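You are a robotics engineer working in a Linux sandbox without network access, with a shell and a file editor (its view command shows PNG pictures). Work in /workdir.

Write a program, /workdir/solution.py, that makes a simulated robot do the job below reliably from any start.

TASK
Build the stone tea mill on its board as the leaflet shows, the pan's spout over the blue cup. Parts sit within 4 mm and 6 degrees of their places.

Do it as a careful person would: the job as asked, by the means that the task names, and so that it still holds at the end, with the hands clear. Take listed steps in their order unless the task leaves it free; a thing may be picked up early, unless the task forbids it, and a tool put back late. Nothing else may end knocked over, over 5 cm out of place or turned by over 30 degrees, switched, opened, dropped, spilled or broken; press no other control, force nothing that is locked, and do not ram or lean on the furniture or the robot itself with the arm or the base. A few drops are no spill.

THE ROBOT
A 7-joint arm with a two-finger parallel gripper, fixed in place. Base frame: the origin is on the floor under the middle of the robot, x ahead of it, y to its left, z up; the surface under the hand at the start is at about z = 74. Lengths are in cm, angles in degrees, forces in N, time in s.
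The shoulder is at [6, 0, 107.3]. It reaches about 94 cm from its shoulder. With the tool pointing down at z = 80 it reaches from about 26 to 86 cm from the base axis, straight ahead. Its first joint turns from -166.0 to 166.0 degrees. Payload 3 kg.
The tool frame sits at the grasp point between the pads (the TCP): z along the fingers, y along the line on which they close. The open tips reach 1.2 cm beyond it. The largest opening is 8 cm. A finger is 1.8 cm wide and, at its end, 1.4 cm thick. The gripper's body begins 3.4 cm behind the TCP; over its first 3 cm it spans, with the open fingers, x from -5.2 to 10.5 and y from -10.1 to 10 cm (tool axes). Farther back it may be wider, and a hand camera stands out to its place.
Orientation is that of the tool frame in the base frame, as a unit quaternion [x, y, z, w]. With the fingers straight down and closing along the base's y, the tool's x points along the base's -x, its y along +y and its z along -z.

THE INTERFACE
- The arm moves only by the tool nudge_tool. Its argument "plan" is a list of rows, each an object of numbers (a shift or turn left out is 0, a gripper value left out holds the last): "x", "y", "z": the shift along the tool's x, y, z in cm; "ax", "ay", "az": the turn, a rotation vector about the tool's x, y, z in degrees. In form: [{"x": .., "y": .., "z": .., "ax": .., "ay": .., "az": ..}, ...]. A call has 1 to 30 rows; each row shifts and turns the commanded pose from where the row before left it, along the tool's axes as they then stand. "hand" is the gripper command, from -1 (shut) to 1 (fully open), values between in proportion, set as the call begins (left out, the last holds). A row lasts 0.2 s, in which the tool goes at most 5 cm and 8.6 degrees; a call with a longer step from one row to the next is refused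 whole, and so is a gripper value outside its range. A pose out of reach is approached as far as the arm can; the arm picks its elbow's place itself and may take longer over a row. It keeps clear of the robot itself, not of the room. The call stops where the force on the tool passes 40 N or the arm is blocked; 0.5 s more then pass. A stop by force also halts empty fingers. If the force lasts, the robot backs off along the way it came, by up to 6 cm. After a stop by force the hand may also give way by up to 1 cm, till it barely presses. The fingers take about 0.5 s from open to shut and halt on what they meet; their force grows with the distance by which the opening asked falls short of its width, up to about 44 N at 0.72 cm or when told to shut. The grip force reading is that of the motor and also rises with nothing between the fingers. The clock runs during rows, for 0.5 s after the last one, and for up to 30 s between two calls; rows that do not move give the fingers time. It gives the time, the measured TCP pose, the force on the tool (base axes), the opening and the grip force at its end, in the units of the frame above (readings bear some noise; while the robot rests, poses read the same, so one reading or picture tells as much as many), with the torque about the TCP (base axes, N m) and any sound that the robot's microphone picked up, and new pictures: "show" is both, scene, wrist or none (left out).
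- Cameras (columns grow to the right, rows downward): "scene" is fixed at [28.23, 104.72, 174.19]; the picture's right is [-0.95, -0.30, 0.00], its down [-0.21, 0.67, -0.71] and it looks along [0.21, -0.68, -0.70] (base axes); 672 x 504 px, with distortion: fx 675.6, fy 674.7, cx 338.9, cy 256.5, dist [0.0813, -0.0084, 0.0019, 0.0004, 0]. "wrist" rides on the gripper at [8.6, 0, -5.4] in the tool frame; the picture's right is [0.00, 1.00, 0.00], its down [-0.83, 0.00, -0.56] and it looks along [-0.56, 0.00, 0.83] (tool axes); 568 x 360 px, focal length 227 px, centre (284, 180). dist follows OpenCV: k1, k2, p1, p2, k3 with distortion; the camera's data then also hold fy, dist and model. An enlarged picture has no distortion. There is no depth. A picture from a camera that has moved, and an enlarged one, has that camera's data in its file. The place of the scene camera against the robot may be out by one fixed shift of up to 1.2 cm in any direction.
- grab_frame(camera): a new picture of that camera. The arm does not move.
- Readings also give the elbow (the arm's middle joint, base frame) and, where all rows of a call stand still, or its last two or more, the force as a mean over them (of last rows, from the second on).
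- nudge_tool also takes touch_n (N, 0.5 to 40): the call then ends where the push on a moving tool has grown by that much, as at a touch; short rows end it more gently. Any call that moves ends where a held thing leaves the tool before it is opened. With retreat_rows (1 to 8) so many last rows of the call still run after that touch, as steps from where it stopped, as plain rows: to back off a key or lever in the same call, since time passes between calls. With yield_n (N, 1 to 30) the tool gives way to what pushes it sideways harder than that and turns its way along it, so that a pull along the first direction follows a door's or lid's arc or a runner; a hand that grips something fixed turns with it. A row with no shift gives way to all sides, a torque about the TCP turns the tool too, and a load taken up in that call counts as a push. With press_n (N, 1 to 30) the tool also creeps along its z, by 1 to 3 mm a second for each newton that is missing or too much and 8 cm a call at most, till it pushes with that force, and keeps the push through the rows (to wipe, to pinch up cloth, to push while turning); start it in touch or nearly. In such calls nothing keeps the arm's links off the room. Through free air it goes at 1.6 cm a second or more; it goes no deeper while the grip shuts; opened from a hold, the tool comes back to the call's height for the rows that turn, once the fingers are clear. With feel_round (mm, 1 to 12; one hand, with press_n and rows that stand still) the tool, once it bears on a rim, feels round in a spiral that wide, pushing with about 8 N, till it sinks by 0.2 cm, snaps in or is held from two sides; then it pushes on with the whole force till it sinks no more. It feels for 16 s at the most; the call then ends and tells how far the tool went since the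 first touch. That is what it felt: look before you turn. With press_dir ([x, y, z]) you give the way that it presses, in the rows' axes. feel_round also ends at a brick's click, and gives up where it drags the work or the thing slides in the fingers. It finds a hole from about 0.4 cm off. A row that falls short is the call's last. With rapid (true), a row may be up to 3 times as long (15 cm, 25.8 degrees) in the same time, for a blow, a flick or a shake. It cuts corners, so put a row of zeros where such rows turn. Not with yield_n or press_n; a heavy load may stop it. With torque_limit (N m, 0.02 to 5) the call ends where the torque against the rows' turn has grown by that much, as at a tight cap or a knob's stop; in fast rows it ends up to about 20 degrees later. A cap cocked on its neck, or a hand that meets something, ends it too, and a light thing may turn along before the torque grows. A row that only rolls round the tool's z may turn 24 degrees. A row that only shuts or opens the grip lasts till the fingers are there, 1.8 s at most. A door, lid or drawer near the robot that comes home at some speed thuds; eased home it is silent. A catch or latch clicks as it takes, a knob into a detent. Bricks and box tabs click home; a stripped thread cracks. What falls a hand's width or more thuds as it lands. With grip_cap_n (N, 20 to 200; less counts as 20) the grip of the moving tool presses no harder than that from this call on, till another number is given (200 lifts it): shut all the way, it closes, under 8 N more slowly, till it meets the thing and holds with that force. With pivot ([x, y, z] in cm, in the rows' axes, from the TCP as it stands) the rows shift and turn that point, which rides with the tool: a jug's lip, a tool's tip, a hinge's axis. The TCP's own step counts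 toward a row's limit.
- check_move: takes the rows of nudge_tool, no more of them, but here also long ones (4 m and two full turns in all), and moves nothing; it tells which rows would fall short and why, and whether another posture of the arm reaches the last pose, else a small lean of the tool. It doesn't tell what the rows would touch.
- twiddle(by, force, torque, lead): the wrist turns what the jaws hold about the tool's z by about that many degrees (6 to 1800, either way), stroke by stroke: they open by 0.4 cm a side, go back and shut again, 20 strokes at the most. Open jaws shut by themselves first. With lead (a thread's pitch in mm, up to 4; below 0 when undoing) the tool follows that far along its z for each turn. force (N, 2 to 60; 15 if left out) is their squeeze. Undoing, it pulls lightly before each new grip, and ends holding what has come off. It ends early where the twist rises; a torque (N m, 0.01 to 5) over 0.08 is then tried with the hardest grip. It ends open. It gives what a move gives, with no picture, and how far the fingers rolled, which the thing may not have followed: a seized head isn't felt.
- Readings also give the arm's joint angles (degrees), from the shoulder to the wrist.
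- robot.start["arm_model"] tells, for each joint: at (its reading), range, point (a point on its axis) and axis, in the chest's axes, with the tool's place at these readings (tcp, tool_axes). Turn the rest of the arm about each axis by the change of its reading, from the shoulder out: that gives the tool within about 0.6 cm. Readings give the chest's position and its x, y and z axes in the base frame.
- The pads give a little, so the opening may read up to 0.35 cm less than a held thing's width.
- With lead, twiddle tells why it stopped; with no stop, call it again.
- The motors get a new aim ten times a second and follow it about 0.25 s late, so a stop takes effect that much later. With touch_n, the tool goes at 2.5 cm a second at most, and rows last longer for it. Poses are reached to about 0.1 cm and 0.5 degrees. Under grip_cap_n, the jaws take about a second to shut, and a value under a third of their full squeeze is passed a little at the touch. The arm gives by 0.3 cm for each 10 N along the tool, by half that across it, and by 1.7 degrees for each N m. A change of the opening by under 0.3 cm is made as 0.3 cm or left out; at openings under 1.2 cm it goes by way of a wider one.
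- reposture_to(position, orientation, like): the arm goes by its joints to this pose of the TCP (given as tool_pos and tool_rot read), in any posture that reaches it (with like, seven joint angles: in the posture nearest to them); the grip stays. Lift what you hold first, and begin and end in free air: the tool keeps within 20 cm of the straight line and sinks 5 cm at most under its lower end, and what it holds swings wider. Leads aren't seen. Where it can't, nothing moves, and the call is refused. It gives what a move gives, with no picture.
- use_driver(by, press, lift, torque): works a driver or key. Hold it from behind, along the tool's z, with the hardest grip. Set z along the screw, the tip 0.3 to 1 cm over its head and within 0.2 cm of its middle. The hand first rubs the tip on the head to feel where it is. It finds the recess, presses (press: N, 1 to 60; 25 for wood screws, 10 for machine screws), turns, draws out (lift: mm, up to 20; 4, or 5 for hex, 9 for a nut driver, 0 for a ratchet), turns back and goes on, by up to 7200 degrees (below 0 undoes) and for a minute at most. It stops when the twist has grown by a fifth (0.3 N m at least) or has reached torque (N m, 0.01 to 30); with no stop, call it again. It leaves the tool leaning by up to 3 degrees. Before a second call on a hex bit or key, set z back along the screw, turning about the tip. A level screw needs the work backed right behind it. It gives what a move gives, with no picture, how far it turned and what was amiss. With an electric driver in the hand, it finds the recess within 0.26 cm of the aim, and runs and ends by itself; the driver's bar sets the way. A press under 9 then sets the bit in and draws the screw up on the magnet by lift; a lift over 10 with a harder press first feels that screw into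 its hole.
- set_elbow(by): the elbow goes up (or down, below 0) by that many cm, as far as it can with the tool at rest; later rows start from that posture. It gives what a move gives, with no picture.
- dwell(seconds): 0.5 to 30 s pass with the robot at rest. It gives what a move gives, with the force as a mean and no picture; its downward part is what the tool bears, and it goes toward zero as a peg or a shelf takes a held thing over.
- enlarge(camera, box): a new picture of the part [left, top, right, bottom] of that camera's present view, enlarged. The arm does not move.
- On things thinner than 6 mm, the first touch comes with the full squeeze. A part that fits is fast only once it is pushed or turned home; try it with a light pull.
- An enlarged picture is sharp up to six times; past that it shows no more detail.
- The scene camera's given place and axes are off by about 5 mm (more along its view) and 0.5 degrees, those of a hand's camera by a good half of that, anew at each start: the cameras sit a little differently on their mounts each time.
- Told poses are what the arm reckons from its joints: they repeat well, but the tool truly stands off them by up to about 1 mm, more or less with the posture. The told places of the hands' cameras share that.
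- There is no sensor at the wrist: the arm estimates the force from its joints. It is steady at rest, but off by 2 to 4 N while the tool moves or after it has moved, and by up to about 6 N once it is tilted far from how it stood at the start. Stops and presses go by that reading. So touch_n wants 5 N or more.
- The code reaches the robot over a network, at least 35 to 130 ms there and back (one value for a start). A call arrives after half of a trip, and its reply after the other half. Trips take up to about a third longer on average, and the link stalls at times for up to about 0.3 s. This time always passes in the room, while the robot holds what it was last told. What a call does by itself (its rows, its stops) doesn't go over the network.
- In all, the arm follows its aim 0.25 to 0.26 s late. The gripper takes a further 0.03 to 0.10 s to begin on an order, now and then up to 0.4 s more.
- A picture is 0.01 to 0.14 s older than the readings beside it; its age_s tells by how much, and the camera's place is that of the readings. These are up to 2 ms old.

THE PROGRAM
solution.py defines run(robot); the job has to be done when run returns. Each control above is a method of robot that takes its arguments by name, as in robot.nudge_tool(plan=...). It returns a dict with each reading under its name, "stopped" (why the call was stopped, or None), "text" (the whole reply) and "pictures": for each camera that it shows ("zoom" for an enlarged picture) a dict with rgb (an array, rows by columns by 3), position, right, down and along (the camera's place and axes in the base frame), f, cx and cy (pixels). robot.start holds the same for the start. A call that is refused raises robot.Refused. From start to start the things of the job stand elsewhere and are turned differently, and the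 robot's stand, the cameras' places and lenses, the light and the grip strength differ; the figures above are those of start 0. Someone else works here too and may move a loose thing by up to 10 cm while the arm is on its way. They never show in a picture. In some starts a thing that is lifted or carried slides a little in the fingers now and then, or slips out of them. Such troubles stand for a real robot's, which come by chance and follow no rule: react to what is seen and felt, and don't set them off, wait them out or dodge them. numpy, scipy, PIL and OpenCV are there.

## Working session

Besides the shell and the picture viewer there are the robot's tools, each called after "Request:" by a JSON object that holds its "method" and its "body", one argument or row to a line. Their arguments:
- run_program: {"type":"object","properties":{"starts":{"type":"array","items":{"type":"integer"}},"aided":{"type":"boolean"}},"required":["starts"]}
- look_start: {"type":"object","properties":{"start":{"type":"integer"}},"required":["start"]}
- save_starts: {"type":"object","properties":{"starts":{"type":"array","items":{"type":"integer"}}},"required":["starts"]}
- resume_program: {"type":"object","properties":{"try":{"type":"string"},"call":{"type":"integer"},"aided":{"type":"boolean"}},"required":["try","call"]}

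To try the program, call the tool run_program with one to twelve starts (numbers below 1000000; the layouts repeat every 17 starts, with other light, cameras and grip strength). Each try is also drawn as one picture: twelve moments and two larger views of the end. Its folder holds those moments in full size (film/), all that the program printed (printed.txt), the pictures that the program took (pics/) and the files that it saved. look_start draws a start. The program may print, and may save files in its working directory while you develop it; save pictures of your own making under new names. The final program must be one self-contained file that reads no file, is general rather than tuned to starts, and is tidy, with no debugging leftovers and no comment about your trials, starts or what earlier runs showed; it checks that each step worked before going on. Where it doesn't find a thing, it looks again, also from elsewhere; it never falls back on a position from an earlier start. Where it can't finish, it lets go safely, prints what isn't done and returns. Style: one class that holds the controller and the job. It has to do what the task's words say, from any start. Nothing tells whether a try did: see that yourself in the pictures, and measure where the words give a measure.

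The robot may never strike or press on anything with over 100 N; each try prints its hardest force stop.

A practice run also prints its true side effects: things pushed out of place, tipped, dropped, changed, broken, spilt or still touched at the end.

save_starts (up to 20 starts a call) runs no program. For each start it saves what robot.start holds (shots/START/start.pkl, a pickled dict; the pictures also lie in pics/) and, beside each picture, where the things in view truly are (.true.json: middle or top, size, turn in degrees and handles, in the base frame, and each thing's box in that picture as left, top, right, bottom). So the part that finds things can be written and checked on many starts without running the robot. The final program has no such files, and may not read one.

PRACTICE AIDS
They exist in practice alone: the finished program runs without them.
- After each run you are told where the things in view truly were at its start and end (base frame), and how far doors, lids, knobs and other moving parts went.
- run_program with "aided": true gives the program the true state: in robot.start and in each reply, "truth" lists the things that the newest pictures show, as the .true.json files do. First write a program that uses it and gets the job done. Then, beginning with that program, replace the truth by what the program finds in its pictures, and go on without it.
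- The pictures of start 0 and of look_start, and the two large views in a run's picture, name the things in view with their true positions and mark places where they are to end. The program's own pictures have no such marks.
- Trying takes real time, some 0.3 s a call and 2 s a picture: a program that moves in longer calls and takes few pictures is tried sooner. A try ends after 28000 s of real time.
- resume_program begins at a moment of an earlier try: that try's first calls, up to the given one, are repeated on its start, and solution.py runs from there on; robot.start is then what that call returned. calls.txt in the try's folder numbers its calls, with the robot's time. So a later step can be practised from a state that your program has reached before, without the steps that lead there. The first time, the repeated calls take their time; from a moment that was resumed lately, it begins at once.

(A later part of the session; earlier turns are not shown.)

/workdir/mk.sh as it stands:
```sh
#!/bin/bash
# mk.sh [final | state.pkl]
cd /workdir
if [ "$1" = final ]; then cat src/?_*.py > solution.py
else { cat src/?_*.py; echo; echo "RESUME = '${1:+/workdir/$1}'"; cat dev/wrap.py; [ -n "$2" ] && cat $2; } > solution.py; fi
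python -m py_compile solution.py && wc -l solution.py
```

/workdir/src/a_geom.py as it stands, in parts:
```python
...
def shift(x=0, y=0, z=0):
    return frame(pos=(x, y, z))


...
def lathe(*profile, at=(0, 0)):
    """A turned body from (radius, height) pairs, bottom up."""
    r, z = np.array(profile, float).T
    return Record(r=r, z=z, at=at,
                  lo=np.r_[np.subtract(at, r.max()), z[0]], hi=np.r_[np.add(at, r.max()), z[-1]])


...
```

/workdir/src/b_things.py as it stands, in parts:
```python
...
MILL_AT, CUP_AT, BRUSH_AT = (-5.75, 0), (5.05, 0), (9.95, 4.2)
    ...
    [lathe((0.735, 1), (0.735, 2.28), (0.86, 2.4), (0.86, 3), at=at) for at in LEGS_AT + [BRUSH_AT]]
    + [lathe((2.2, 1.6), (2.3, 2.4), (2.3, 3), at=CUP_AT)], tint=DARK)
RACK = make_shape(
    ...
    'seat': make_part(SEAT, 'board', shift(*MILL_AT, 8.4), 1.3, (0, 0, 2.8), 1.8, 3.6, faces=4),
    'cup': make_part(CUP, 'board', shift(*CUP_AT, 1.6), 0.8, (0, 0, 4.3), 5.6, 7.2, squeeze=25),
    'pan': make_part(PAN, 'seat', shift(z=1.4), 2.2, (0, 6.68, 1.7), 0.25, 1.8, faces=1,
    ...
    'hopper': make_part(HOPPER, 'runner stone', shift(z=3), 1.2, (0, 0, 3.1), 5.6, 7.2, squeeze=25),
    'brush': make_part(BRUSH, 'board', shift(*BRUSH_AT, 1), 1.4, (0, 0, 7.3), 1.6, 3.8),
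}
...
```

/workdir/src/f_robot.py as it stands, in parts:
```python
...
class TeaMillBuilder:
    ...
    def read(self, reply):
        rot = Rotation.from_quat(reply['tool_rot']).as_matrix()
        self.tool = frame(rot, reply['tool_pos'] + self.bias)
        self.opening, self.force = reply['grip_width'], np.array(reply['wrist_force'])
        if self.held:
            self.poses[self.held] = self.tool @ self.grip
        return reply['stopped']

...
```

View /workdir/runs/014_start0/film.png

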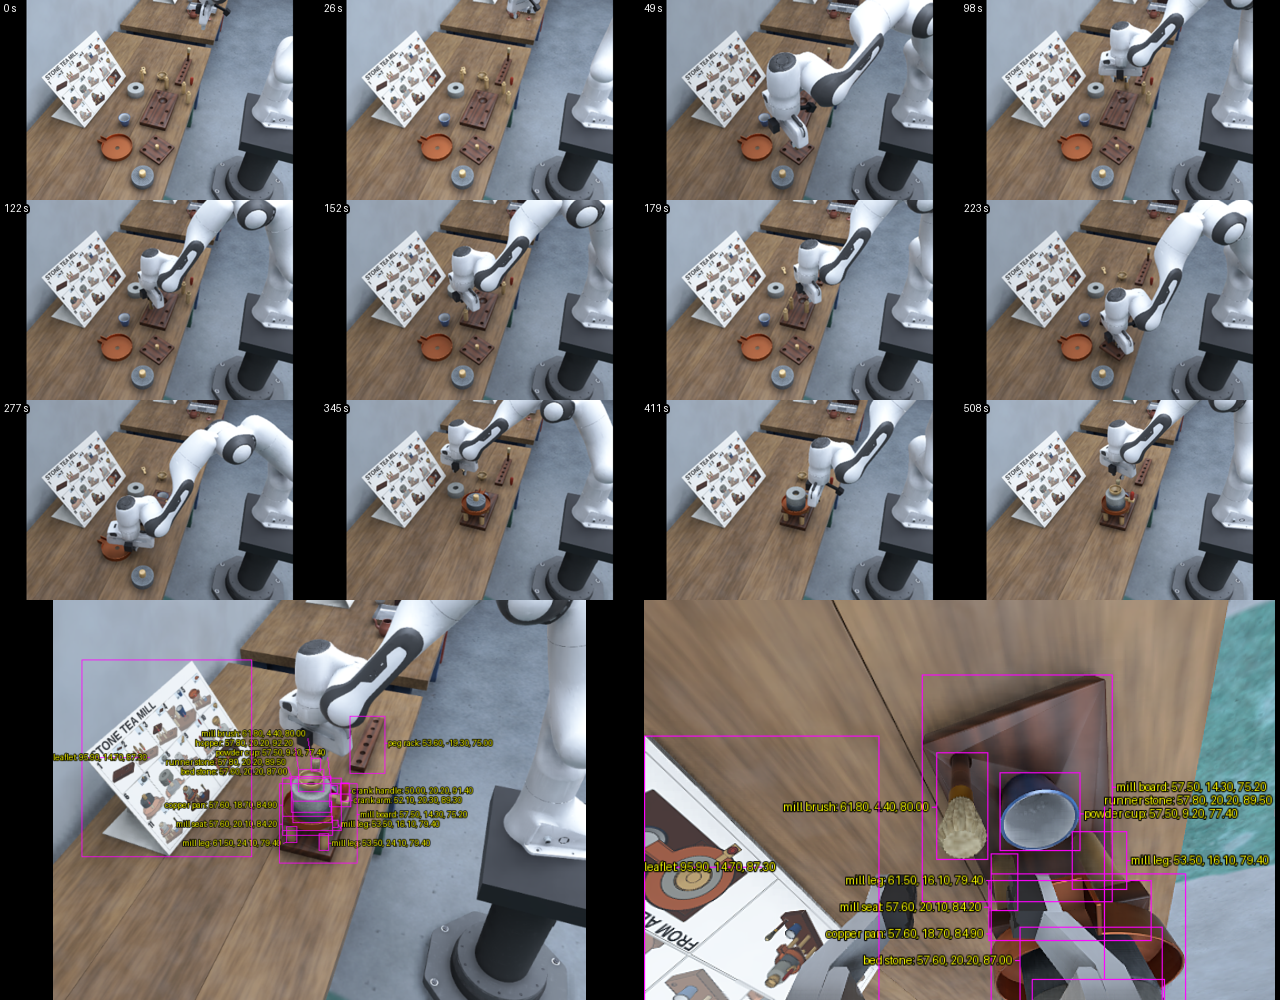

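```bash
cd /workdir && cut -c1-230 runs/014_start0/log.txt | head -150
```

```text
  0  survey t=0 polar [-26.  43. 108.  26.   0.  -0.]
 65   search BOARD q 0.69 tint 0.82 merit 0.63 [57.37 14.42 75.32] yaw -90 lean 0
 65   search LEAFLET q 0.79 tint 0.32 merit 0.45 [95.86 14.94 87.26] yaw -95 lean 0
 75   search LEAFLET q 0.82 tint 0.30 merit 0.45 [95.87 14.75 87.34] yaw -95 lean 0
 75   search RACK q 0.73 tint 0.85 merit 0.67 [ 53.45 -19.27  75.1 ] yaw -90 lean 0
 75   search SEAT q 0.64 tint 0.77 merit 0.57 [51.17 37.93 75.97] yaw -110 lean 0
 75   search PAN q 0.59 tint 0.69 merit 0.49 [69.88 42.2  75.16] yaw -10 lean 0
 75   search RUNNER q 0.73 tint 0.64 merit 0.59 [73.81  5.92 76.28] yaw -3 lean 0
 75   search BED q 0.75 tint 0.67 merit 0.62 [52.23 53.08 77.1 ] yaw 3 lean 0
 75   search CUP q 0.66 tint 0.71 merit 0.56 [70.66 28.25 76.67] yaw 2 lean 0
 75   search HANDLE q 0.72 tint 0.84 merit 0.66 [46.78 -9.82 76.92] yaw -1 lean 0
 75   search BRUSH q 0.69 tint 0.55 merit 0.51 [ 53.46 -29.23  79.89] yaw 1 lean 0
 75   search HOPPER q 0.69 tint 0.53 merit 0.51 [63.76 -9.43 75.85] yaw 0 lean 0
 75   search LEG q 0.64 tint 0.55 merit 0.48 [73.88 -3.79 78.41] yaw -0 lean 0
 75   search LEG q 0.61 tint 0.53 merit 0.45 [45.13  5.15 78.43] yaw -1 lean 0
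 75   search LEG q 0.63 tint 0.46 merit 0.43 [49.2  -1.22 78.43] yaw -7 lean 0
 75   search LEG q 0.60 tint 0.39 merit 0.38 [58.95 -2.15 78.42] yaw 0 lean 0
 75   search CRANK q 0.80 tint 0.65 merit 0.65 [ 76.09 -13.09  74.65] yaw 123 lean 0
 75  pick leg 1 t=66 polar [11. 53. 92. 94.  0. -0.]
 76   nudge 1 {'hand': 0.05, 'grip_cap_n': 200} pos [58.52 10.67 91.51] F [-1.7  0.3  0.6] T [-0.01 -0.05  0.  ] w 4.19 0.2 
 79   fit LEG q 0.84 n 186 moved [-0.   -0.01  0.01 -0.    0.   -0.  ] | vs truth [-0.12 -0.    0.12] tilt 0
 80   nudge 3 {'touch_n': 8} pos [74.05 -3.74 84.7 ] F [-2.1 -0.6 -0.5] T [ 0.22 -0.15 -0.1 ] w 4.19 0.1 
 81   nudge 9 {'touch_n': 8} pos [73.94 -3.87 80.43] F [-0.4  0.4  0.6] T [ 0.06  0.15 -0.07] w 4.19 0.1 
 82   fit LEG q 0.77 n 192 moved [-0.   -0.05 -0.   -0.    0.   -0.  ] | vs truth [-0.12 -0.05  0.12] tilt 0
 83   nudge 1 {'hand': -1.0, 'grip_cap_n': 200} pos [73.97 -3.89 80.42] F [-0.5  0.5  0.8] T [ 0.02  0.13 -0.04] w 2.29 43.3 
 84   fit LEG q 0.77 n 182 moved [-0.04  0.01  0.   -0.05  0.24 -0.01] | vs truth [-0.11 -0.04  0.11] tilt 0
 86   fit LEG q 0.76 n 181 moved [-0.01  0.    0.    0.02  0.01 -0.01] | vs truth [-0.14 -0.03  0.09] tilt 0
 86  place leg 1 t=109 polar [-3. 68. 83. 63. -0. -0.]
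 89   fit LEG q 0.71 n 183 moved [-0.01 -0.    0.    0.05  0.06  0.  ] | vs truth [-0.11  0.01  0.15] tilt 0
 90   fit BOARD q 0.54 n 386 moved [-0.05 -0.02 -0.01  0.    0.   -0.01] | vs truth [-0.15 -0.03  0.11] yaw -0.1 tilt 0
 93   fit LEG q 0.72 n 183 moved [-0.    0.    0.    0.06 -0.04 -0.  ] | vs truth [-0.15  0.01  0.03] tilt 0
 94   nudge 4 {'touch_n': 6} pos [61.32 15.92 83.1 ] F [-1.8 -0.1  0.6] T [ 0.06 -0.1  -0.01] w 2.29 44.4 
 95   nudge 8 {'touch_n': 6} pos [61.44 15.96 81.5 ] F [-3.8 -0.6  5.2] T [ 0.03 -0.07  0.02] w 2.29 44.0 
 96   nudge 1 {'hand': 0.05, 'grip_cap_n': 200} pos [61.43 15.96 81.5 ] F [-2.  -0.2  0.6] T [ 0.09 -0.12  0.03] w 4.19 0.1 
 98   fit LEG q 0.82 n 180 moved [ 0.01  0.04  0.03  0.07 -0.05 -0.  ] | vs truth [-0.13  0.05  0.14] tilt 0
 98  pick leg 2 t=124 polar [16. 58. 87. 29. -0. -0.]
 99   nudge 1 {'hand': 0.05, 'grip_cap_n': 200} pos [61.43 15.98 87.04] F [-1.4  0.3  0.5] T [ 0.06 -0.1   0.02] w 4.19 0.2 
102   fit LEG q 0.69 n 185 moved [-0.04 -0.   -0.01  0.    0.    0.  ] | vs truth [-0.12  0.05  0.12] tilt 0
103   nudge 4 {'touch_n': 8} pos [45.16  5.11 84.58] F [-2.1  0.7 -0.1] T [-0.09 -0.08  0.1 ] w 4.19 0.1 
104   nudge 9 {'touch_n': 8} pos [45.18  5.18 80.4 ] F [-1.3 -0.9 -0.8] T [ 0.2  -0.09 -0.02] w 4.19 0.0 
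105   fit LEG q 0.59 n 194 moved [-0.01 -0.03 -0.   -0.    0.   -0.  ] | vs truth [-0.12  0.02  0.11] tilt 0
106   nudge 1 {'hand': -1.0, 'grip_cap_n': 200} pos [45.17  5.19 80.41] F [-1.5 -0.8 -1. ] T [ 0.27 -0.1   0.02] w 2.29 43.6 
107   fit LEG q 0.58 n 193 moved [-0.01  0.06  0.01  0.23  0.21  0.04] | vs truth [-0.17  0.02  0.13] tilt 0
109   fit LEG q 0.57 n 194 moved [ 0.    0.   -0.    0.08 -0.09  0.  ] | vs truth [-0.16  0.01  0.09] tilt 0
109  place leg 2 t=136 polar [ 8. 39. 83. 72.  0.  0.]
112   fit LEG q 0.64 n 194 moved [ 0.02 -0.   -0.01  0.01 -0.13 -0.  ] | vs truth [-0.13 -0.03  0.11] tilt 1
113   fit BOARD q 0.55 n 307 moved [ 0.03  0.02 -0.02 -0.   -0.    0.05] | vs truth [-0.12 -0.01  0.09] yaw -0.0 tilt 0
116   fit LEG q 0.66 n 194 moved [ 0.   -0.   -0.    0.05  0.07 -0.  ] | vs truth [-0.16 -0.    0.07] tilt 0
117   nudge 4 {'touch_n': 6} pos [61.59 24.07 83.08] F [-2.   0.6  0.9] T [-0.01 -0.21  0.14] w 2.29 44.3 
118   nudge 8 {'touch_n': 6} pos [61.49 24.16 81.51] F [-2.6 -0.9  1.4] T [ 0.15 -0.12  0.07] w 2.29 44.3 stopped in row 8: the force on the tool changed by as much as was asked; the commanded pose now lies on the ro
119   nudge 1 {'hand': 0.05, 'grip_cap_n': 200} pos [61.48 24.16 81.5 ] F [-2.4 -0.5  0.5] T [ 0.18 -0.12  0.07] w 4.19 0.1 
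121   fit LEG q 0.83 n 179 moved [-0.08  0.1   0.06  0.1  -0.04  0.  ] | vs truth [-0.19  0.03  0.14] tilt 0
121  pick leg 3 t=151 polar [24. 60. 87. 27.  0. -0.]
122   nudge 1 {'hand': 0.05, 'grip_cap_n': 200} pos [61.49 24.15 87.35] F [-2.   0.1  0. ] T [-0.07 -0.09  0.  ] w 4.19 0.1 
125   fit LEG q 0.81 n 187 moved [-0.04 -0.    0.01  0.    0.    0.  ] | vs truth [-0.14 -0.02  0.14] tilt 0
126   nudge 3 {'touch_n': 8} pos [49.24 -1.18 84.68] F [0.1 0.1 0.2] T [ 0.12 -0.02  0.07] w 4.19 0.0 
127   nudge 9 {'touch_n': 8} pos [49.24 -1.18 80.46] F [ 0.1 -1.4  0.9] T [0.19 0.06 0.06] w 4.19 0.1 
128   fit LEG q 0.67 n 195 moved [ 0.03 -0.   -0.02 -0.    0.   -0.  ] | vs truth [-0.11 -0.02  0.12] tilt 0
129   nudge 1 {'hand': -1.0, 'grip_cap_n': 200} pos [49.23 -1.16 80.46] F [ 0.  -1.4  1. ] T [0.21 0.04 0.07] w 2.29 43.8 
130   fit LEG q 0.68 n 185 moved [-0.01  0.11 -0.02 -1.44  0.28 -0.09] | vs truth [-0.06  0.04  0.13] tilt 2
132   fit LEG q 0.67 n 185 moved [-0.02  0.    0.01  0.05  0.   -0.  ] | vs truth [-0.1   0.07  0.13] tilt 2
132  place leg 3 t=163 polar [-2. 43. 83. 24.  1.  0.]
135   fit LEG q 0.76 n 185 moved [ 0.01 -0.01 -0.01  0.13  0.08  0.  ] | vs truth [-0.1  -0.04  0.13] tilt 1
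136   fit BOARD q 0.55 n 360 moved [0.01 0.05 0.01 0.   0.   0.1 ] | vs truth [-0.11  0.04  0.09] yaw 0.1 tilt 0
139   fit LEG q 0.77 n 185 moved [ 0.   -0.   -0.    0.06 -0.04 -0.  ] | vs truth [-0.1  -0.05  0.06] tilt 0
140   nudge 4 {'touch_n': 6} pos [53.49 16.02 83.11] F [-1.  -0.9  0.7] T [ 0.15 -0.01  0.01] w 2.29 43.9 
141   nudge 8 {'touch_n': 6} pos [53.49 16.05 81.53] F [-1.9 -0.2  2.2] T [-0.02 -0.06  0.07] w 2.29 43.6 stopped in row 8: the force on the tool changed by as much as was asked; the commanded pose now lies on the ro
142   nudge 1 {'hand': 0.05, 'grip_cap_n': 200} pos [53.49 16.05 81.52] F [-1.9 -0.3  1.9] T [-0.03 -0.06  0.07] w 4.19 0.1 
144   fit LEG q 0.86 n 178 moved [ 0.    0.01  0.04  0.11 -0.05  0.  ] | vs truth [-0.11  0.    0.14] tilt 0
144  pick leg 4 t=177 polar [19. 50. 87. 26. -1. -0.]
145   nudge 1 {'hand': 0.05, 'grip_cap_n': 200} pos [53.47 16.04 87.35] F [-1.7 -0.1  0.6] T [ 0.06 -0.04 -0.13] w 4.19 0.0 
148   fit LEG q 0.70 n 188 moved [0.02 0.02 0.   0.   0.   0.  ] | vs truth [-0.12  0.08  0.12] tilt 0
149   nudge 3 {'touch_n': 8} pos [59.04 -2.14 84.69] F [-2.1 -0.4  0.5] T [ 0.11 -0.15  0.13] w 4.19 0.2 
150   nudge 9 {'touch_n': 8} pos [59.07 -2.05 80.37] F [-2.1  0.1  0.6] T [ 0.12 -0.06  0.03] w 4.19 0.1 
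151   fit LEG q 0.72 n 196 moved [ 0.   -0.   -0.01 -0.    0.    0.  ] | vs truth [-0.12  0.07  0.11] tilt 0
152   nudge 1 {'hand': -1.0, 'grip_cap_n': 200} pos [59.07 -2.04 80.38] F [-2.   0.1  0.7] T [ 0.1  -0.04  0.03] w 2.26 44.2 
153   fit LEG q 0.68 n 187 moved [-0.06  0.11 -0.01  0.16  0.22 -0.06] | vs truth [-0.03  0.08  0.08] tilt 0
155   fit LEG q 0.68 n 187 moved [-0.01  0.01  0.01  0.09  0.06 -0.01] | vs truth [-0.03  0.06  0.09] tilt 0
155  place leg 4 t=190 polar [ -2.  53.  83. -18.  -0.   0.]
159   fit LEG q 0.65 n 187 moved [-0.01 -0.    0.01  0.03  0.04  0.  ] | vs truth [-0.14 -0.08  0.15] tilt 0
160   fit BOARD q 0.59 n 201 moved [-0.06 -0.03 -0.04 -0.   -0.    0.32] | vs truth [-0.17  0.01  0.06] yaw 0.4 tilt 0
163   fit LEG q 0.65 n 188 moved [-0.01 -0.    0.    0.04  0.1   0.  ] | vs truth [-0.09 -0.    0.13] tilt 0
164   nudge 4 {'touch_n': 6} pos [53.46 24.04 83.05] F [-0.7  1.2  0.6] T [ 0.01 -0.05  0.14] w 2.26 43.9 
165   nudge 8 {'touch_n': 6} pos [53.53 23.96 81.48] F [-1.4 -0.3  0.4] T [ 0.12 -0.05  0.  ] w 2.26 44.3 stopped in row 8: the force on the tool changed by as much as was asked; the commanded pose now lies on the ro
166   nudge 1 {'hand': 0.05, 'grip_cap_n': 200} pos [53.54 23.96 81.48] F [-1.4 -0.3  0.5] T [ 0.17 -0.07 -0.02] w 4.15 0.0 
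168   fit LEG q 0.80 n 181 moved [ 0.05 -0.01  0.03  0.07 -0.03  0.  ] | vs truth [-0.18 -0.07  0.09] tilt 0
168  pick seat t=210 polar [ 27.  53.  87. 104.  -0.  -0.]
169   nudge 1 {'hand': -0.1, 'grip_cap_n': 200} pos [53.47 23.95 87.26] F [-1.8  0.3  0.3] T [ 0.12 -0.16  0.06] w 3.56 0.1 
172   fit SEAT q 0.67 n 454 moved [-0.02 -0.   -0.07 -0.    0.   -0.07] | vs truth [-0.15  0.02  0.11] yaw -90.4 tilt 0
173   nudge 4 {'touch_n': 8} pos [51.26 37.93 79.64] F [-2.7 -0.6  1.5] T [ 0.16 -0.15  0.03] w 3.56 0.1 
174   nudge 6 {'touch_n': 8} pos [51.3  37.94 76.92] F [-2.1 -0.3 -0.2] T [ 0.09 -0.07 -0.05] w 3.56 0.1 
175   fit SEAT q 0.70 n 386 moved [ 0.05 -0.02  0.    0.   -0.   -0.01] | vs truth [-0.1   0.    0.11] yaw -90.4 tilt 0
176   nudge 1 {'hand': -1.0, 'grip_cap_n': 200} pos [51.29 37.92 76.92] F [-2.3 -0.4 -0.2] T [ 0.13 -0.11 -0.07] w 1.74 45.0 
177   fit SEAT q 0.70 n 386 moved [ 0.01  0.05 -0.01 -0.16  0.02 -0.08] | vs truth [-0.05  0.05  0.12] yaw -90.3 tilt 0
179   fit SEAT q 0.66 n 386 moved [ 0.01 -0.   -0.    0.06 -0.05  0.07] | vs truth [-0.08 -0.02  0.09] yaw -90.3 tilt 0
179  place seat t=223 polar [40. 59. 80. 10.  0. -0.]
182   fit SEAT q 0.63 n 386 moved [-0.01  0.    0.01  0.03 -0.06 -0.02] | vs truth [-0.09  0.02  0.1 ] yaw -90.5 tilt 0
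183   fit BOARD q 0.54 n 172 moved [ 0.09  0.04  0.   -0.   -0.   -0.65] | vs truth [-0.08  0.05  0.06] yaw -0.3 tilt 0
186   fit SEAT q 0.70 n 386 moved [-0.    0.    0.   -0.08 -0.14 -0.01] | vs truth [-0.14  0.05  0.08] yaw -89.5 tilt 0
187   nudge 4 {'touch_n': 6} pos [57.57 20.14 86.86] F [-0.7 -0.9 -0.7] T [ 0.2   0.13 -0.06] w 1.74 44.2 
188   nudge 8 {'touch_n': 6} pos [57.55 20.12 85.32] F [-1.6 -0.3  0.8] T [ 0.23 -0.1   0.1 ] w 1.74 43.9 stopped in row 8: the force on the tool changed by as much as was asked; the commanded pose now lies on the ro
189   nudge 1 {'hand': -0.1, 'grip_cap_n': 200} pos [57.55 20.12 85.32] F [-1.2 -0.4  0.7] T [ 0.16 -0.08  0.08] w 3.63 0.1 
191   fit SEAT q 0.68 n 454 moved [-0.06 -0.    0.04  0.1  -0.05  0.38] | vs truth [-0.12 -0.    0.1 ] yaw -89.9 tilt 0
191  pick cup t=237 polar [21. 55. 90. 49.  0. -0.]
192   nudge 1 {'hand': 0.8, 'grip_cap_n': 200} pos [57.55 20.08 89.61] F [-1.1  0.5 -0.1] T [ 0.   -0.06 -0.04] w 7.22 0.0 
195   fit CUP q 0.76 n 276 moved [ 0.04  0.01 -0.05 -0.   -0.    0.01] | vs truth [-0.11  0.06  0.12] tilt 0
196   nudge 4 {'touch_n': 8} pos [70.81 28.23 81.1 ] F [-0.8 -0.8  1. ] T [ 0.11  0.07 -0.03] w 7.22 0.1 
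197   nudge 6 {'touch_n': 8} pos [70.74 28.28 78.4 ] F [-0.8 -0.3  0.9] T [ 0.13 -0.01 -0.12] w 7.22 0.0 
198   fit CUP q 0.64 n 274 moved [ 0.03  0.    0.01 -0.   -0.   -0.  ] | vs truth [-0.08  0.06  0.13] tilt 0
199   nudge 1 {'hand': -1.0, 'grip_cap_n': 25} pos [70.72 28.3  78.4 ] F [-0.7 -0.4  0.9] T [ 0.13  0.01 -0.12] w 5.55 22.2 
200   fit CUP q 0.69 n 274 moved [ 0.01  0.04 -0.02  0.37 -0.53 -0.13] | vs truth [-0.08  0.02  0.14] tilt 0
202   fit CUP q 0.69 n 274 moved [-0.03  0.    0.02  0.05 -0.16 -0.01] | vs truth [-0.02 -0.01  0.11] tilt 0
202  place cup t=251 polar [ 24.  71.  81. -32.   0. -10.]
205   fit CUP q 0.63 n 274 moved [ 0.04  0.01 -0.03  0.   -0.15 -0.01] | vs truth [-0.17 -0.03  0.21] tilt 1
206   fit BOARD q 0.58 n 226 moved [-0.03 -0.04  0.05  0.   -0.    0.18] | vs truth [-0.11  0.02  0.11] yaw -0.1 tilt 0
209   fit CUP q 0.62 n 274 moved [-0.    0.   -0.   -0.01 -0.02 -0.01] | vs truth [-0.14  0.06  0.15] tilt 1
210   nudge 4 {'touch_n': 6} pos [57.5   9.19 81.05] F [-0.5  0.3 -0.1] T [ 0.04 -0.04 -0.01] w 5.55 21.9 
211   nudge 6 {'touch_n': 6} pos [57.52  9.22 79.54] F [-1.2 -0.5  0.5] T [ 0.15 -0.15 -0.01] w 5.55 21.7 
212   nudge 1 {'hand': 0.8, 'grip_cap_n': 200} pos [57.52  9.21 79.55] F [-1.2 -0.5  1. ] T [ 0.15 -0.15  0.  ] w 7.16 0.0 
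214   fit CUP q 0.81 n 251 moved [-0.02 -0.08 -0.67  0.46 -0.04 -0.  ] | vs truth [-0.13 -0.01  0.11] tilt 0
214  pick pan t=267 polar [10. 52. 84. 70.  1. -9.]
215   nudge 1 {'hand': -0.55, 'grip_cap_n': 200} pos [57.51  9.17 83.65] F [-1.3  0.8 -0.5] T [ 0.01 -0.08 -0.06] w 1.77 0.1 
218   fit PAN q 0.67 n 182 moved [-0.03 -0.08  0.01  0.   -0.   -0.2 ] | vs truth [-0.14  0.02  0.07] yaw -0.9 tilt 0
219   nudge 4 {'touch_n': 8} pos [61.99 41.24 78.22] F [-1.5  0.3 -0.1] T [ 0.08 -0.13 -0.04] w 1.77 0.0 
220   nudge 5 {'touch_n': 8} pos [61.92 41.25 75.84] F [-1.   1.1 -0.1] T [-0.02  0.04  0.04] w 1.77 0.1 
221   fit PAN q 0.67 n 113 moved [-0.01  0.01  0.02  0.   -0.    0.01] | vs truth [-0.15  0.03  0.09] yaw -0.9 tilt 0
222   nudge 1 {'hand': -1.0, 'grip_cap_n': 200} pos [61.91 41.23 75.85] F [-1.2  0.6  0. ] T [ 0.04 -0.09 -0.05] w 0.31 44.2 
223   fit PAN q 0.67 n 107 moved [ 0.27  0.07  0.02  0.08 -0.01  1.16] | vs truth [-0.06  0.01  0.08] yaw 2.0 tilt 0
225   fit PAN q 0.77 n 109 moved [-0.   -0.01  0.03 -0.15 -0.13 -0.09] | vs truth [-0.12 -0.02  0.04] yaw 1.2 tilt 1
225  place pan t=280 polar [36. 69. 79. 63.  1. -0.]
228   fit PAN q 0.67 n 104 moved [-0.    0.   -0.02 -0.17  0.16 -0.01] | vs truth [0.   0.04 0.05] yaw 1.7 tilt 0
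229   fit SEAT q 0.60 n 463 moved [ 0.11  0.08 -0.08 -0.    0.   -0.15] | vs truth [-0.05  0.04  0.07] yaw -89.8 tilt 0
232   fit PAN q 0.70 n 110 moved [ 0.    0.01 -0.01 -0.04 -0.03  0.04] | vs truth [-0.08 -0.02  0.06] yaw 1.2 tilt 0
233   nudge 4 {'touch_n': 6} pos [55.49 26.47 88.07] F [-0.9 -0.1 -1. ] T [ 0.27  0.06 -0.05] w 0.31 43.5 
234   nudge 12 {'touch_n': 6} pos [55.57 26.51 85.65] F [-2.6 -0.7  0.8] T [ 0.14 -0.22 -0.03] w 0.31 44.3 stopped in row 12: the force on the tool changed by as much as was asked; the commanded pose now lies on the r
235   nudge 1 {'hand': -0.55, 'grip_cap_n': 200} pos [55.57 26.52 85.65] F [-2.5 -0.4  0.3] T [ 0.04 -0.15  0.02] w 1.8 0.0 
237   fit PAN q 0.65 n 166 moved [ 0.    0.05 -0.   -0.12 -0.01 -2.09] | vs truth [-0.05  0.01  0.02] yaw -0.9 tilt 0
237  pick bed stone t=297 polar [28. 56. 90. -7.  0.  0.]
238   nudge 1 {'hand': 0.15, 'grip_cap_n': 200} pos [55.48 26.45 89.5 ] F [-1.5 -0.3  0.6] T [ 0.15 -0.14  0.07] w 4.59 0.0 
241   fit BED q 0.77 n 284 moved [-0.01 -0.04 -0.12 -0.    0.   -0.  ] | vs truth [-0.18 -0.06  0.08] tilt 0
242   nudge 4 {'touch_n': 8} pos [52.32 53.13 81.76] F [-0.8 -1.3  0.8] T [0.31 0.02 0.09] w 4.59 0.1 
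243   nudge 7 {'touch_n': 8} pos [52.32 53.05 78.67] F [-1.3 -1.3 -0.4] T [ 0.24 -0.06 -0.05] w 4.59 0.0 
244   fit BED q 0.69 n 226 moved [ 0.   -0.    0.04  0.    0.   -0.01] | vs truth [-0.18 -0.06  0.12] tilt 0
245   nudge 1 {'hand': -1.0, 'grip_cap_n': 200} pos [52.32 53.01 78.67] F [-0.8 -0.5  0.1] T [0.07 0.19 0.04] w 2.67 43.5 
246   fit BED q 0.71 n 228 moved [ 0.02  0.04  0.04  0.01  0.19 -0.05] | vs truth [-0.12  0.03  0.12] tilt 0
248   fit BED q 0.70 n 228 moved [-0.01  0.    0.    0.06  0.06 -0.01] | vs truth [-0.1  -0.03  0.12] tilt 0
248  place bed stone t=310 polar [49. 70. 82. 34. -0. -0.]
251   fit BED q 0.65 n 228 moved [ 0.01  0.01 -0.01  0.26 -0.13 -0.03] | vs truth [-0.17  0.    0.09] tilt 0
252   fit PAN q 0.58 n 161 moved [-0.03  0.03 -0.    0.    0.    0.19] | vs truth [-0.08  0.04  0.02] yaw -0.7 tilt 0
255   fit BED q 0.66 n 228 moved [ 0.   -0.   -0.   -0.03  0.01  0.  ] | vs truth [-0.13  0.01  0.09] tilt 0
```

```bash
cd /workdir && cut -c1-190 runs/014_start0/log.txt | tail -n +151
```

```text
256   nudge 4 {'touch_n': 6} pos [57.51 20.17 90.96] F [-1.8 -0.5 -4.8] T [ 0.13 -0.1   0.06] w 2.67 43.5 
257   nudge 10 {'touch_n': 6} pos [57.49 20.17 88.92] F [-2.   1.2 -4.4] T [-0.1  -0.08  0.02] w 2.67 43.9 stopped in row 10: the force on the tool changed by as much as was asked; the comma
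258   nudge 1 {'hand': 0.15, 'grip_cap_n': 200} pos [57.58 20.19 88.91] F [-2.1  1.1  0.7] T [ 0.05 -0.12  0.02] w 4.59 0.1 
260   fit BED q 0.83 n 280 moved [-0.03 -0.01  0.01  0.11  0.08 -0.  ] | vs truth [-0.17  0.01  0.18] tilt 0
260  pick runner stone t=326 polar [21. 55. 94. 26.  0. -0.]
261   nudge 1 {'hand': 0.07, 'grip_cap_n': 200} pos [57.62 20.18 93.54] F [-1.   0.4  0.4] T [ 0.04 -0.13  0.01] w 4.28 0.0 
261   find_socket t=327 polar [21. 55. 94. 26.  0. -0.]
264    fit RUNNER q 0.79 n 199 moved [-0.01  0.   -0.   -0.    0.   -0.  ] | vs truth [-0.1   0.02  0.17] yaw 14.8 tilt 0
268    fit RUNNER q 0.75 n 198 moved [ 0.08  0.01 -0.    0.    0.    0.01] | vs truth [-0.02  0.03  0.17] yaw 14.8 tilt 0
273    fit RUNNER q 0.78 n 197 moved [-0.08 -0.03  0.03 -0.   -0.    0.04] | vs truth [-0.1  -0.    0.21] yaw 14.9 tilt 0
277    fit RUNNER q 0.72 n 219 moved [ 0.05 -0.06  0.02 -0.   -0.    0.64] | vs truth [-0.06 -0.06  0.22] yaw 15.5 tilt 0
279    fit RUNNER q 0.75 n 218 moved [ 0.    0.    0.01 -0.   -0.    0.16] | vs truth [-0.05 -0.06  0.23] yaw -0.3 tilt 0
282   fit RUNNER q 0.72 n 218 moved [-0.02 -0.03 -0.04 -0.   -0.   -0.03] | vs truth [-0.07 -0.08  0.19] yaw -0.4 tilt 0
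283   nudge 3 {'touch_n': 8} pos [76.03  7.66 80.37] F [-1.9  0.3 -0.5] T [ 0.07 -0.1   0.02] w 4.28 0.1 
284   nudge 5 {'touch_n': 8} pos [76.02  7.78 78.  ] F [-1.1 -0.1  1.3] T [ 0.11 -0.11 -0.13] w 4.28 0.1 
285   fit RUNNER q 0.73 n 176 moved [-0.   -0.01 -0.01  0.   -0.    0.  ] | vs truth [-0.07 -0.09  0.18] yaw -0.4 tilt 0
286   nudge 1 {'hand': -1.0, 'grip_cap_n': 200} pos [76.03  7.75 78.02] F [-2.3 -0.1  1.7] T [ 0.22 -0.2   0.04] w 3.29 44.4 
287   fit RUNNER q 0.72 n 178 moved [ 0.03  0.05 -0.01  0.1   0.28  0.66] | vs truth [-0.12 -0.05  0.19] yaw -0.1 tilt 0
289   fit RUNNER q 0.74 n 178 moved [ 0.   -0.   -0.01  0.11  0.03  0.06] | vs truth [-0.12 -0.08  0.15] yaw -0.0 tilt 0
289  place runner stone t=361 polar [  6.  70.  81. 126.  -0.  -0.]
293   fit RUNNER q 0.72 n 177 moved [-0.01  0.01  0.02  0.02  0.2  -0.01] | vs truth [-0.04  0.05  0.1 ] yaw -0.5 tilt 0
294   fit BED q 0.81 n 277 moved [ 0.03  0.04 -0.03 -0.   -0.    0.03] | vs truth [-0.14  0.05  0.15] tilt 0
297   fit RUNNER q 0.71 n 178 moved [-0.    0.    0.   -0.02  0.01 -0.08] | vs truth [-0.05  0.01  0.11] yaw 0.0 tilt 1
298   nudge 4 {'touch_n': 6} pos [56.08 17.72 94.16] F [-0.7  0.1 -5.5] T [-0.11  0.1   0.08] w 3.29 43.7 
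299   nudge 13 {'touch_n': 6} pos [56.12 17.76 91.43] F [-0.8  0.9 -5.6] T [-0.16  0.07 -0.04] w 3.29 44.3 stopped in row 13: the force on the tool changed by as much as was asked; the comma
300   nudge 1 {'hand': 0.07, 'grip_cap_n': 200} pos [56.14 17.76 91.44] F [-1.2  0.5  0.5] T [ 0.04 -0.08  0.02] w 4.28 0.0 
302   fit RUNNER q 0.65 n 219 moved [-0.01  0.01  0.04 -0.15  0.35  0.08] | vs truth [-0.15  0.06  0.16] yaw 0.4 tilt 0
302  pick crank arm t=382 polar [ 20.  53.  95. -50.   0.  -0.]
303   nudge 1 {'hand': -0.1, 'grip_cap_n': 200} pos [56.17 17.75 95.26] F [-2.1  0.4  0. ] T [ 0.08 -0.26 -0.07] w 3.6 0.1 
307   fit CRANK q 0.81 n 106 moved [-0.04 -0.04  0.02  0.    0.    0.21] | vs truth [-0.15 -0.03  0.07] yaw 0.2 tilt 0
308   nudge 3 {'touch_n': 8} pos [ 77.24 -14.69  77.26] F [-0.8  0.4  1.1] T [-0.03 -0.01  0.05] w 3.6 0.0 
309   nudge 4 {'touch_n': 8} pos [ 77.2  -14.78  75.43] F [-1.6  0.5  1.5] T [ 0.01 -0.17  0.02] w 3.6 0.0 
310   fit CRANK q 0.72 n 103 moved [-0.06  0.11  0.03  0.    0.   -0.06] | vs truth [-0.21  0.08  0.1 ] yaw 0.2 tilt 0
311   nudge 1 {'hand': -1.0, 'grip_cap_n': 200} pos [ 77.18 -14.78  75.43] F [-1.7  0.5  1.7] T [ 0.01 -0.16  0.01] w 2.14 43.9 
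312   fit CRANK q 0.80 n 95 moved [ 0.07  0.09  0.   -0.24 -0.14  0.44] | vs truth [-0.13 -0.03  0.16] yaw -0.2 tilt 0
314   fit CRANK q 0.72 n 94 moved [0.   0.01 0.   0.38 0.   0.15] | vs truth [-0.11 -0.04  0.17] yaw -0.3 tilt 0
314  place crank arm t=399 polar [-12.  73.  78. 135.  -0.  -0.]
318   fit CRANK q 0.82 n 93 moved [ 0.04  0.   -0.04 -0.04  0.4  -0.07] | vs truth [-0.09 -0.01  0.08] yaw 0.4 tilt 1
319   fit RUNNER q 0.59 n 197 moved [-0.02  0.01  0.01  0.    0.   -0.02] | vs truth [-0.17  0.07  0.16] yaw 0.3 tilt 0
322   fit CRANK q 0.80 n 94 moved [ 0.05  0.   -0.02 -0.02 -0.11  0.  ] | vs truth [-0.08  0.01  0.1 ] yaw 0.4 tilt 0
323   nudge 4 {'touch_n': 6} pos [47.56 20.54 90.34] F [-1.8 -0.1  0.7] T [ 0.05 -0.15  0.09] w 2.14 44.6 
324   nudge 12 {'touch_n': 6} pos [50.4  20.49 90.31] F [-5.4 -0.1 -1.8] T [ 0.1   0.02 -0.07] w 2.14 44.0 
325   nudge 1 {'hand': -0.1, 'grip_cap_n': 200} pos [50.45 20.51 90.31] F [-1.4  0.3  0.2] T [-0.02 -0.15 -0.1 ] w 3.56 0.0 
327   fit CRANK q 0.84 n 80 moved [-0.02 -0.01 -0.12 -0.12 -2.16  0.2 ] | vs truth [-0.14  0.02  0.21] yaw 0.6 tilt 2
327  pick crank handle t=419 polar [ 25.  49.  94. -26.  -0.   0.]
328   nudge 1 {'hand': -0.15, 'grip_cap_n': 200} pos [50.44 20.47 93.64] F [-1.3  0.2  0.3] T [-0.02 -0.16  0.03] w 3.56 0.0 
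331   fit HANDLE q 0.82 n 99 moved [-0.09  0.    0.01  0.    0.   -0.  ] | vs truth [-0.11 -0.02  0.13] tilt 0
332   nudge 4 {'touch_n': 8} pos [46.84 -9.78 81.75] F [-1.6  0.5  1.3] T [ 0.05 -0.14  0.  ] w 3.56 0.2 
333   nudge 8 {'touch_n': 8} pos [46.72 -9.73 77.86] F [-1.9  1.5  0. ] T [-0.04 -0.15 -0.04] w 3.56 0.0 
334   fit HANDLE q 0.81 n 103 moved [ 0.    0.   -0.02  0.   -0.    0.  ] | vs truth [-0.11 -0.01  0.11] tilt 0
335   nudge 1 {'hand': -1.0, 'grip_cap_n': 200} pos [46.72 -9.73 77.87] F [-1.9  1.1  0. ] T [-0.13 -0.11  0.02] w 1.83 44.6 
336   fit HANDLE q 0.84 n 102 moved [-0.06  0.11  0.03  1.29  0.54 -0.12] | vs truth [-0.07  0.08  0.08] tilt 1
338   fit HANDLE q 0.81 n 102 moved [ 0.03 -0.   -0.02  0.01 -0.28  0.  ] | vs truth [-0.09  0.03  0.11] tilt 1
338  place crank handle t=432 polar [-14.  42.  81.  22.  -0.   0.]
341   fit HANDLE q 0.75 n 102 moved [-0.02  0.01  0.01 -0.27  0.22 -0.01] | vs truth [-0.12 -0.02  0.11] tilt 2
342   fit CRANK q 0.69 n 95 moved [-0.02 -0.05 -0.01  0.   -0.    0.05] | vs truth [-0.16 -0.03  0.2 ] yaw 0.6 tilt 2
345   fit HANDLE q 0.77 n 100 moved [-0.01 -0.    0.01  0.05  0.17  0.  ] | vs truth [-0.12  0.04  0.07] tilt 3
346   nudge 4 {'touch_n': 6} pos [49.79 20.37 94.12] F [-1.5  0.7  1.9] T [-0.02 -0.01  0.04] w 1.8 43.6 
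347   nudge 8 {'touch_n': 6} pos [49.83 20.23 92.43] F [-2.3  1.9  2.2] T [-0.02 -0.11  0.  ] w 1.8 44.6 
348   nudge 1 {'hand': -0.15, 'grip_cap_n': 200} pos [49.84 20.19 92.31] F [-2.   1.3  0.7] T [-0.07 -0.16 -0.01] w 3.41 0.0 
350   fit HANDLE q 0.85 n 88 moved [-0.06 -0.15 -0.1   0.22 -0.6   0.01] | vs truth [-0.16  0.07  0.14] tilt 2
350  pick hopper t=448 polar [25. 48. 98. -1. -0. -2.]
351   nudge 1 {'hand': 0.8, 'grip_cap_n': 200} pos [49.86 20.28 97.66] F [-2.9 -0.5  0.9] T [ 0.04 -0.23 -0.05] w 7.22 0.2 
354   fit HOPPER q 0.90 n 320 moved [-0.   -0.02  0.02  0.   -0.   -0.  ] | vs truth [-0.14 -0.05  0.08] tilt 0
355   nudge 3 {'touch_n': 8} pos [63.86 -9.47 79.67] F [-1.1  0.8  0.9] T [ 0.01 -0.14 -0.05] w 7.22 0.0 
356   nudge 5 {'touch_n': 8} pos [63.93 -9.41 77.15] F [-1.5  1.1  0.8] T [ 0.01  0.03 -0.02] w 7.22 0.1 
357   fit HOPPER q 0.72 n 320 moved [-0.02  0.02 -0.02  0.    0.   -0.  ] | vs truth [-0.16 -0.03  0.06] tilt 0
358   nudge 1 {'hand': -1.0, 'grip_cap_n': 25} pos [63.92 -9.41 77.16] F [-1.5  1.2  0.8] T [-0.01  0.03 -0.01] w 5.52 21.7 
359   fit HOPPER q 0.78 n 312 moved [-0.02  0.02 -0.02  0.12 -0.1   0.02] | vs truth [-0.17  0.    0.05] tilt 0
361   fit HOPPER q 0.74 n 311 moved [-0.    0.    0.    0.05  0.01  0.  ] | vs truth [-0.16  0.04  0.12] tilt 0
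361  place hopper t=462 polar [-9. 59. 80. 29.  0.  0.]
364   fit HOPPER q 0.69 n 310 moved [ 0.    0.   -0.01 -0.02  0.02  0.  ] | vs truth [-0.19  0.02  0.05] tilt 1
365   fit RUNNER q 0.63 n 206 moved [ 0.18 -0.09 -0.   -0.   -0.    0.18] | vs truth [-0.19 -0.02  0.16] yaw -0.5 tilt 0
368   fit HOPPER q 0.70 n 310 moved [-0.    0.    0.   -0.03 -0.01  0.01] | vs truth [-0.13 -0.02  0.08] tilt 1
369   nudge 4 {'touch_n': 6} pos [57.86 20.18 94.98] F [-1.3 -0.1  1.2] T [ 0.17 -0.06  0.06] w 5.52 21.6 
370   nudge 7 {'touch_n': 6} pos [57.82 20.2  93.54] F [-1.2 -1.1  1.5] T [ 0.12 -0.03  0.1 ] w 5.52 21.3 stopped in row 7: the force on the tool changed by as much as was asked; the command
371   nudge 1 {'hand': 0.8, 'grip_cap_n': 200} pos [57.82 20.2  93.54] F [-1.  -1.1  1.2] T [ 0.13 -0.03  0.1 ] w 7.22 0.1 
373   fit HOPPER q 0.84 n 321 moved [ 0.02  0.02  0.02  0.24 -0.46 -0.  ] | vs truth [-0.16  0.01  0.09] tilt 0
373  pick brush t=477 polar [21. 56. 98. 28.  1.  1.]
374   nudge 1 {'hand': -0.05, 'grip_cap_n': 200} pos [57.82 20.21 97.57] F [-1.1  0.8 -0.5] T [-0.01 -0.04 -0.01] w 3.81 0.1 
377   fit BRUSH q 0.59 n 180 moved [-0.04 -0.04 -0.01 -0.    0.   -0.  ] | vs truth [-0.18  0.03  0.18] tilt 0
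378   nudge 4 {'touch_n': 8} pos [ 53.56 -29.19  87.02] F [-1.1  0.2 -0.2] T [ 0.07 -0.03  0.03] w 3.81 0.1 
379   nudge 10 {'touch_n': 8} pos [ 53.61 -29.21  82.05] F [-1.  -0.7  1.1] T [ 0.06 -0.03 -0.01] w 3.81 0.0 
380   fit BRUSH q 0.69 n 141 moved [-0.03  0.    0.01  0.    0.    0.  ] | vs truth [-0.21  0.03  0.19] tilt 0
381   nudge 1 {'hand': -1.0, 'grip_cap_n': 200} pos [ 53.6  -29.2   82.05] F [-1.  -0.5  1.1] T [ 0.06 -0.03 -0.01] w 1.67 44.0 
382   fit BRUSH q 0.54 n 150 moved [ 0.11  0.06 -0.11  0.32 -2.59  0.12] | vs truth [-0.24 -0.02  0.19] tilt 0
384   fit BRUSH q 0.73 n 149 moved [-0.02  0.    0.03 -0.06  1.56  0.01] | vs truth [-0.25 -0.01  0.21] tilt 0
384  place brush t=492 polar [-32.  56.  85.  42.   0.  -0.]
387   fit BRUSH q 0.80 n 148 moved [-0.04  0.    0.02  0.03  0.49  0.01] | vs truth [-0.19 -0.13  0.23] tilt 1
388   fit BOARD q 0.65 n 288 moved [-0.05  0.04 -0.02  0.    0.    0.34] | vs truth [-0.15  0.05  0.08] yaw 0.3 tilt 0
391   fit BRUSH q 0.65 n 149 moved [-0.06 -0.    0.04  0.35  0.27  0.  ] | vs truth [-0.14 -0.1   0.13] tilt 1
392   nudge 4 {'touch_n': 6} pos [61.82  4.51 84.04] F [-1.6  0.2  0.5] T [ 0.09 -0.1  -0.09] w 1.67 43.9 
393   nudge 8 {'touch_n': 6} pos [61.84  4.43 82.34] F [-1.6 -0.3  4.4] T [ 0.   -0.36 -0.07] w 1.67 44.6 
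394   nudge 1 {'hand': -0.05, 'grip_cap_n': 200} pos [61.8   4.53 82.12] F [-1.8 -0.2  0.8] T [ 0.21 -0.03 -0.07] w 3.75 0.0 
396   fit BRUSH q 0.66 n 177 moved [ 0.04 -0.03 -0.04 -0.38 -0.    0.  ] | vs truth [-0.17 -0.01  0.19] tilt 0
396  real 537 s mount [-0.02 -0.08 -0.01 -0.13 -0.17  0.07]
```

```bash
cd /workdir && python - <<'E'
p='src/b_things.py'; s=open(p).read()
s=s.replace("lathe((2.2, 1.6), (2.3, 2.4), (2.3, 3), at=CUP_AT)","lathe((2.3, 0.9), (2.3, 3), at=CUP_AT)")
s=s.replace("shift(*CUP_AT, 1.6), 0.8,","shift(*CUP_AT, 0.9), 1.5,")
s=s.replace("shift(*BRUSH_AT, 1), 1.4,","shift(*BRUSH_AT, 0.9), 1.5,")
open(p,'w').write(s)
E
./mk.sh; du -sh runs/014_start0; df -h . | tail -1
```

```text
1113 solution.py
47M	runs/014_start0
/dev/vda        252G  1.8G   80G   3% /
```

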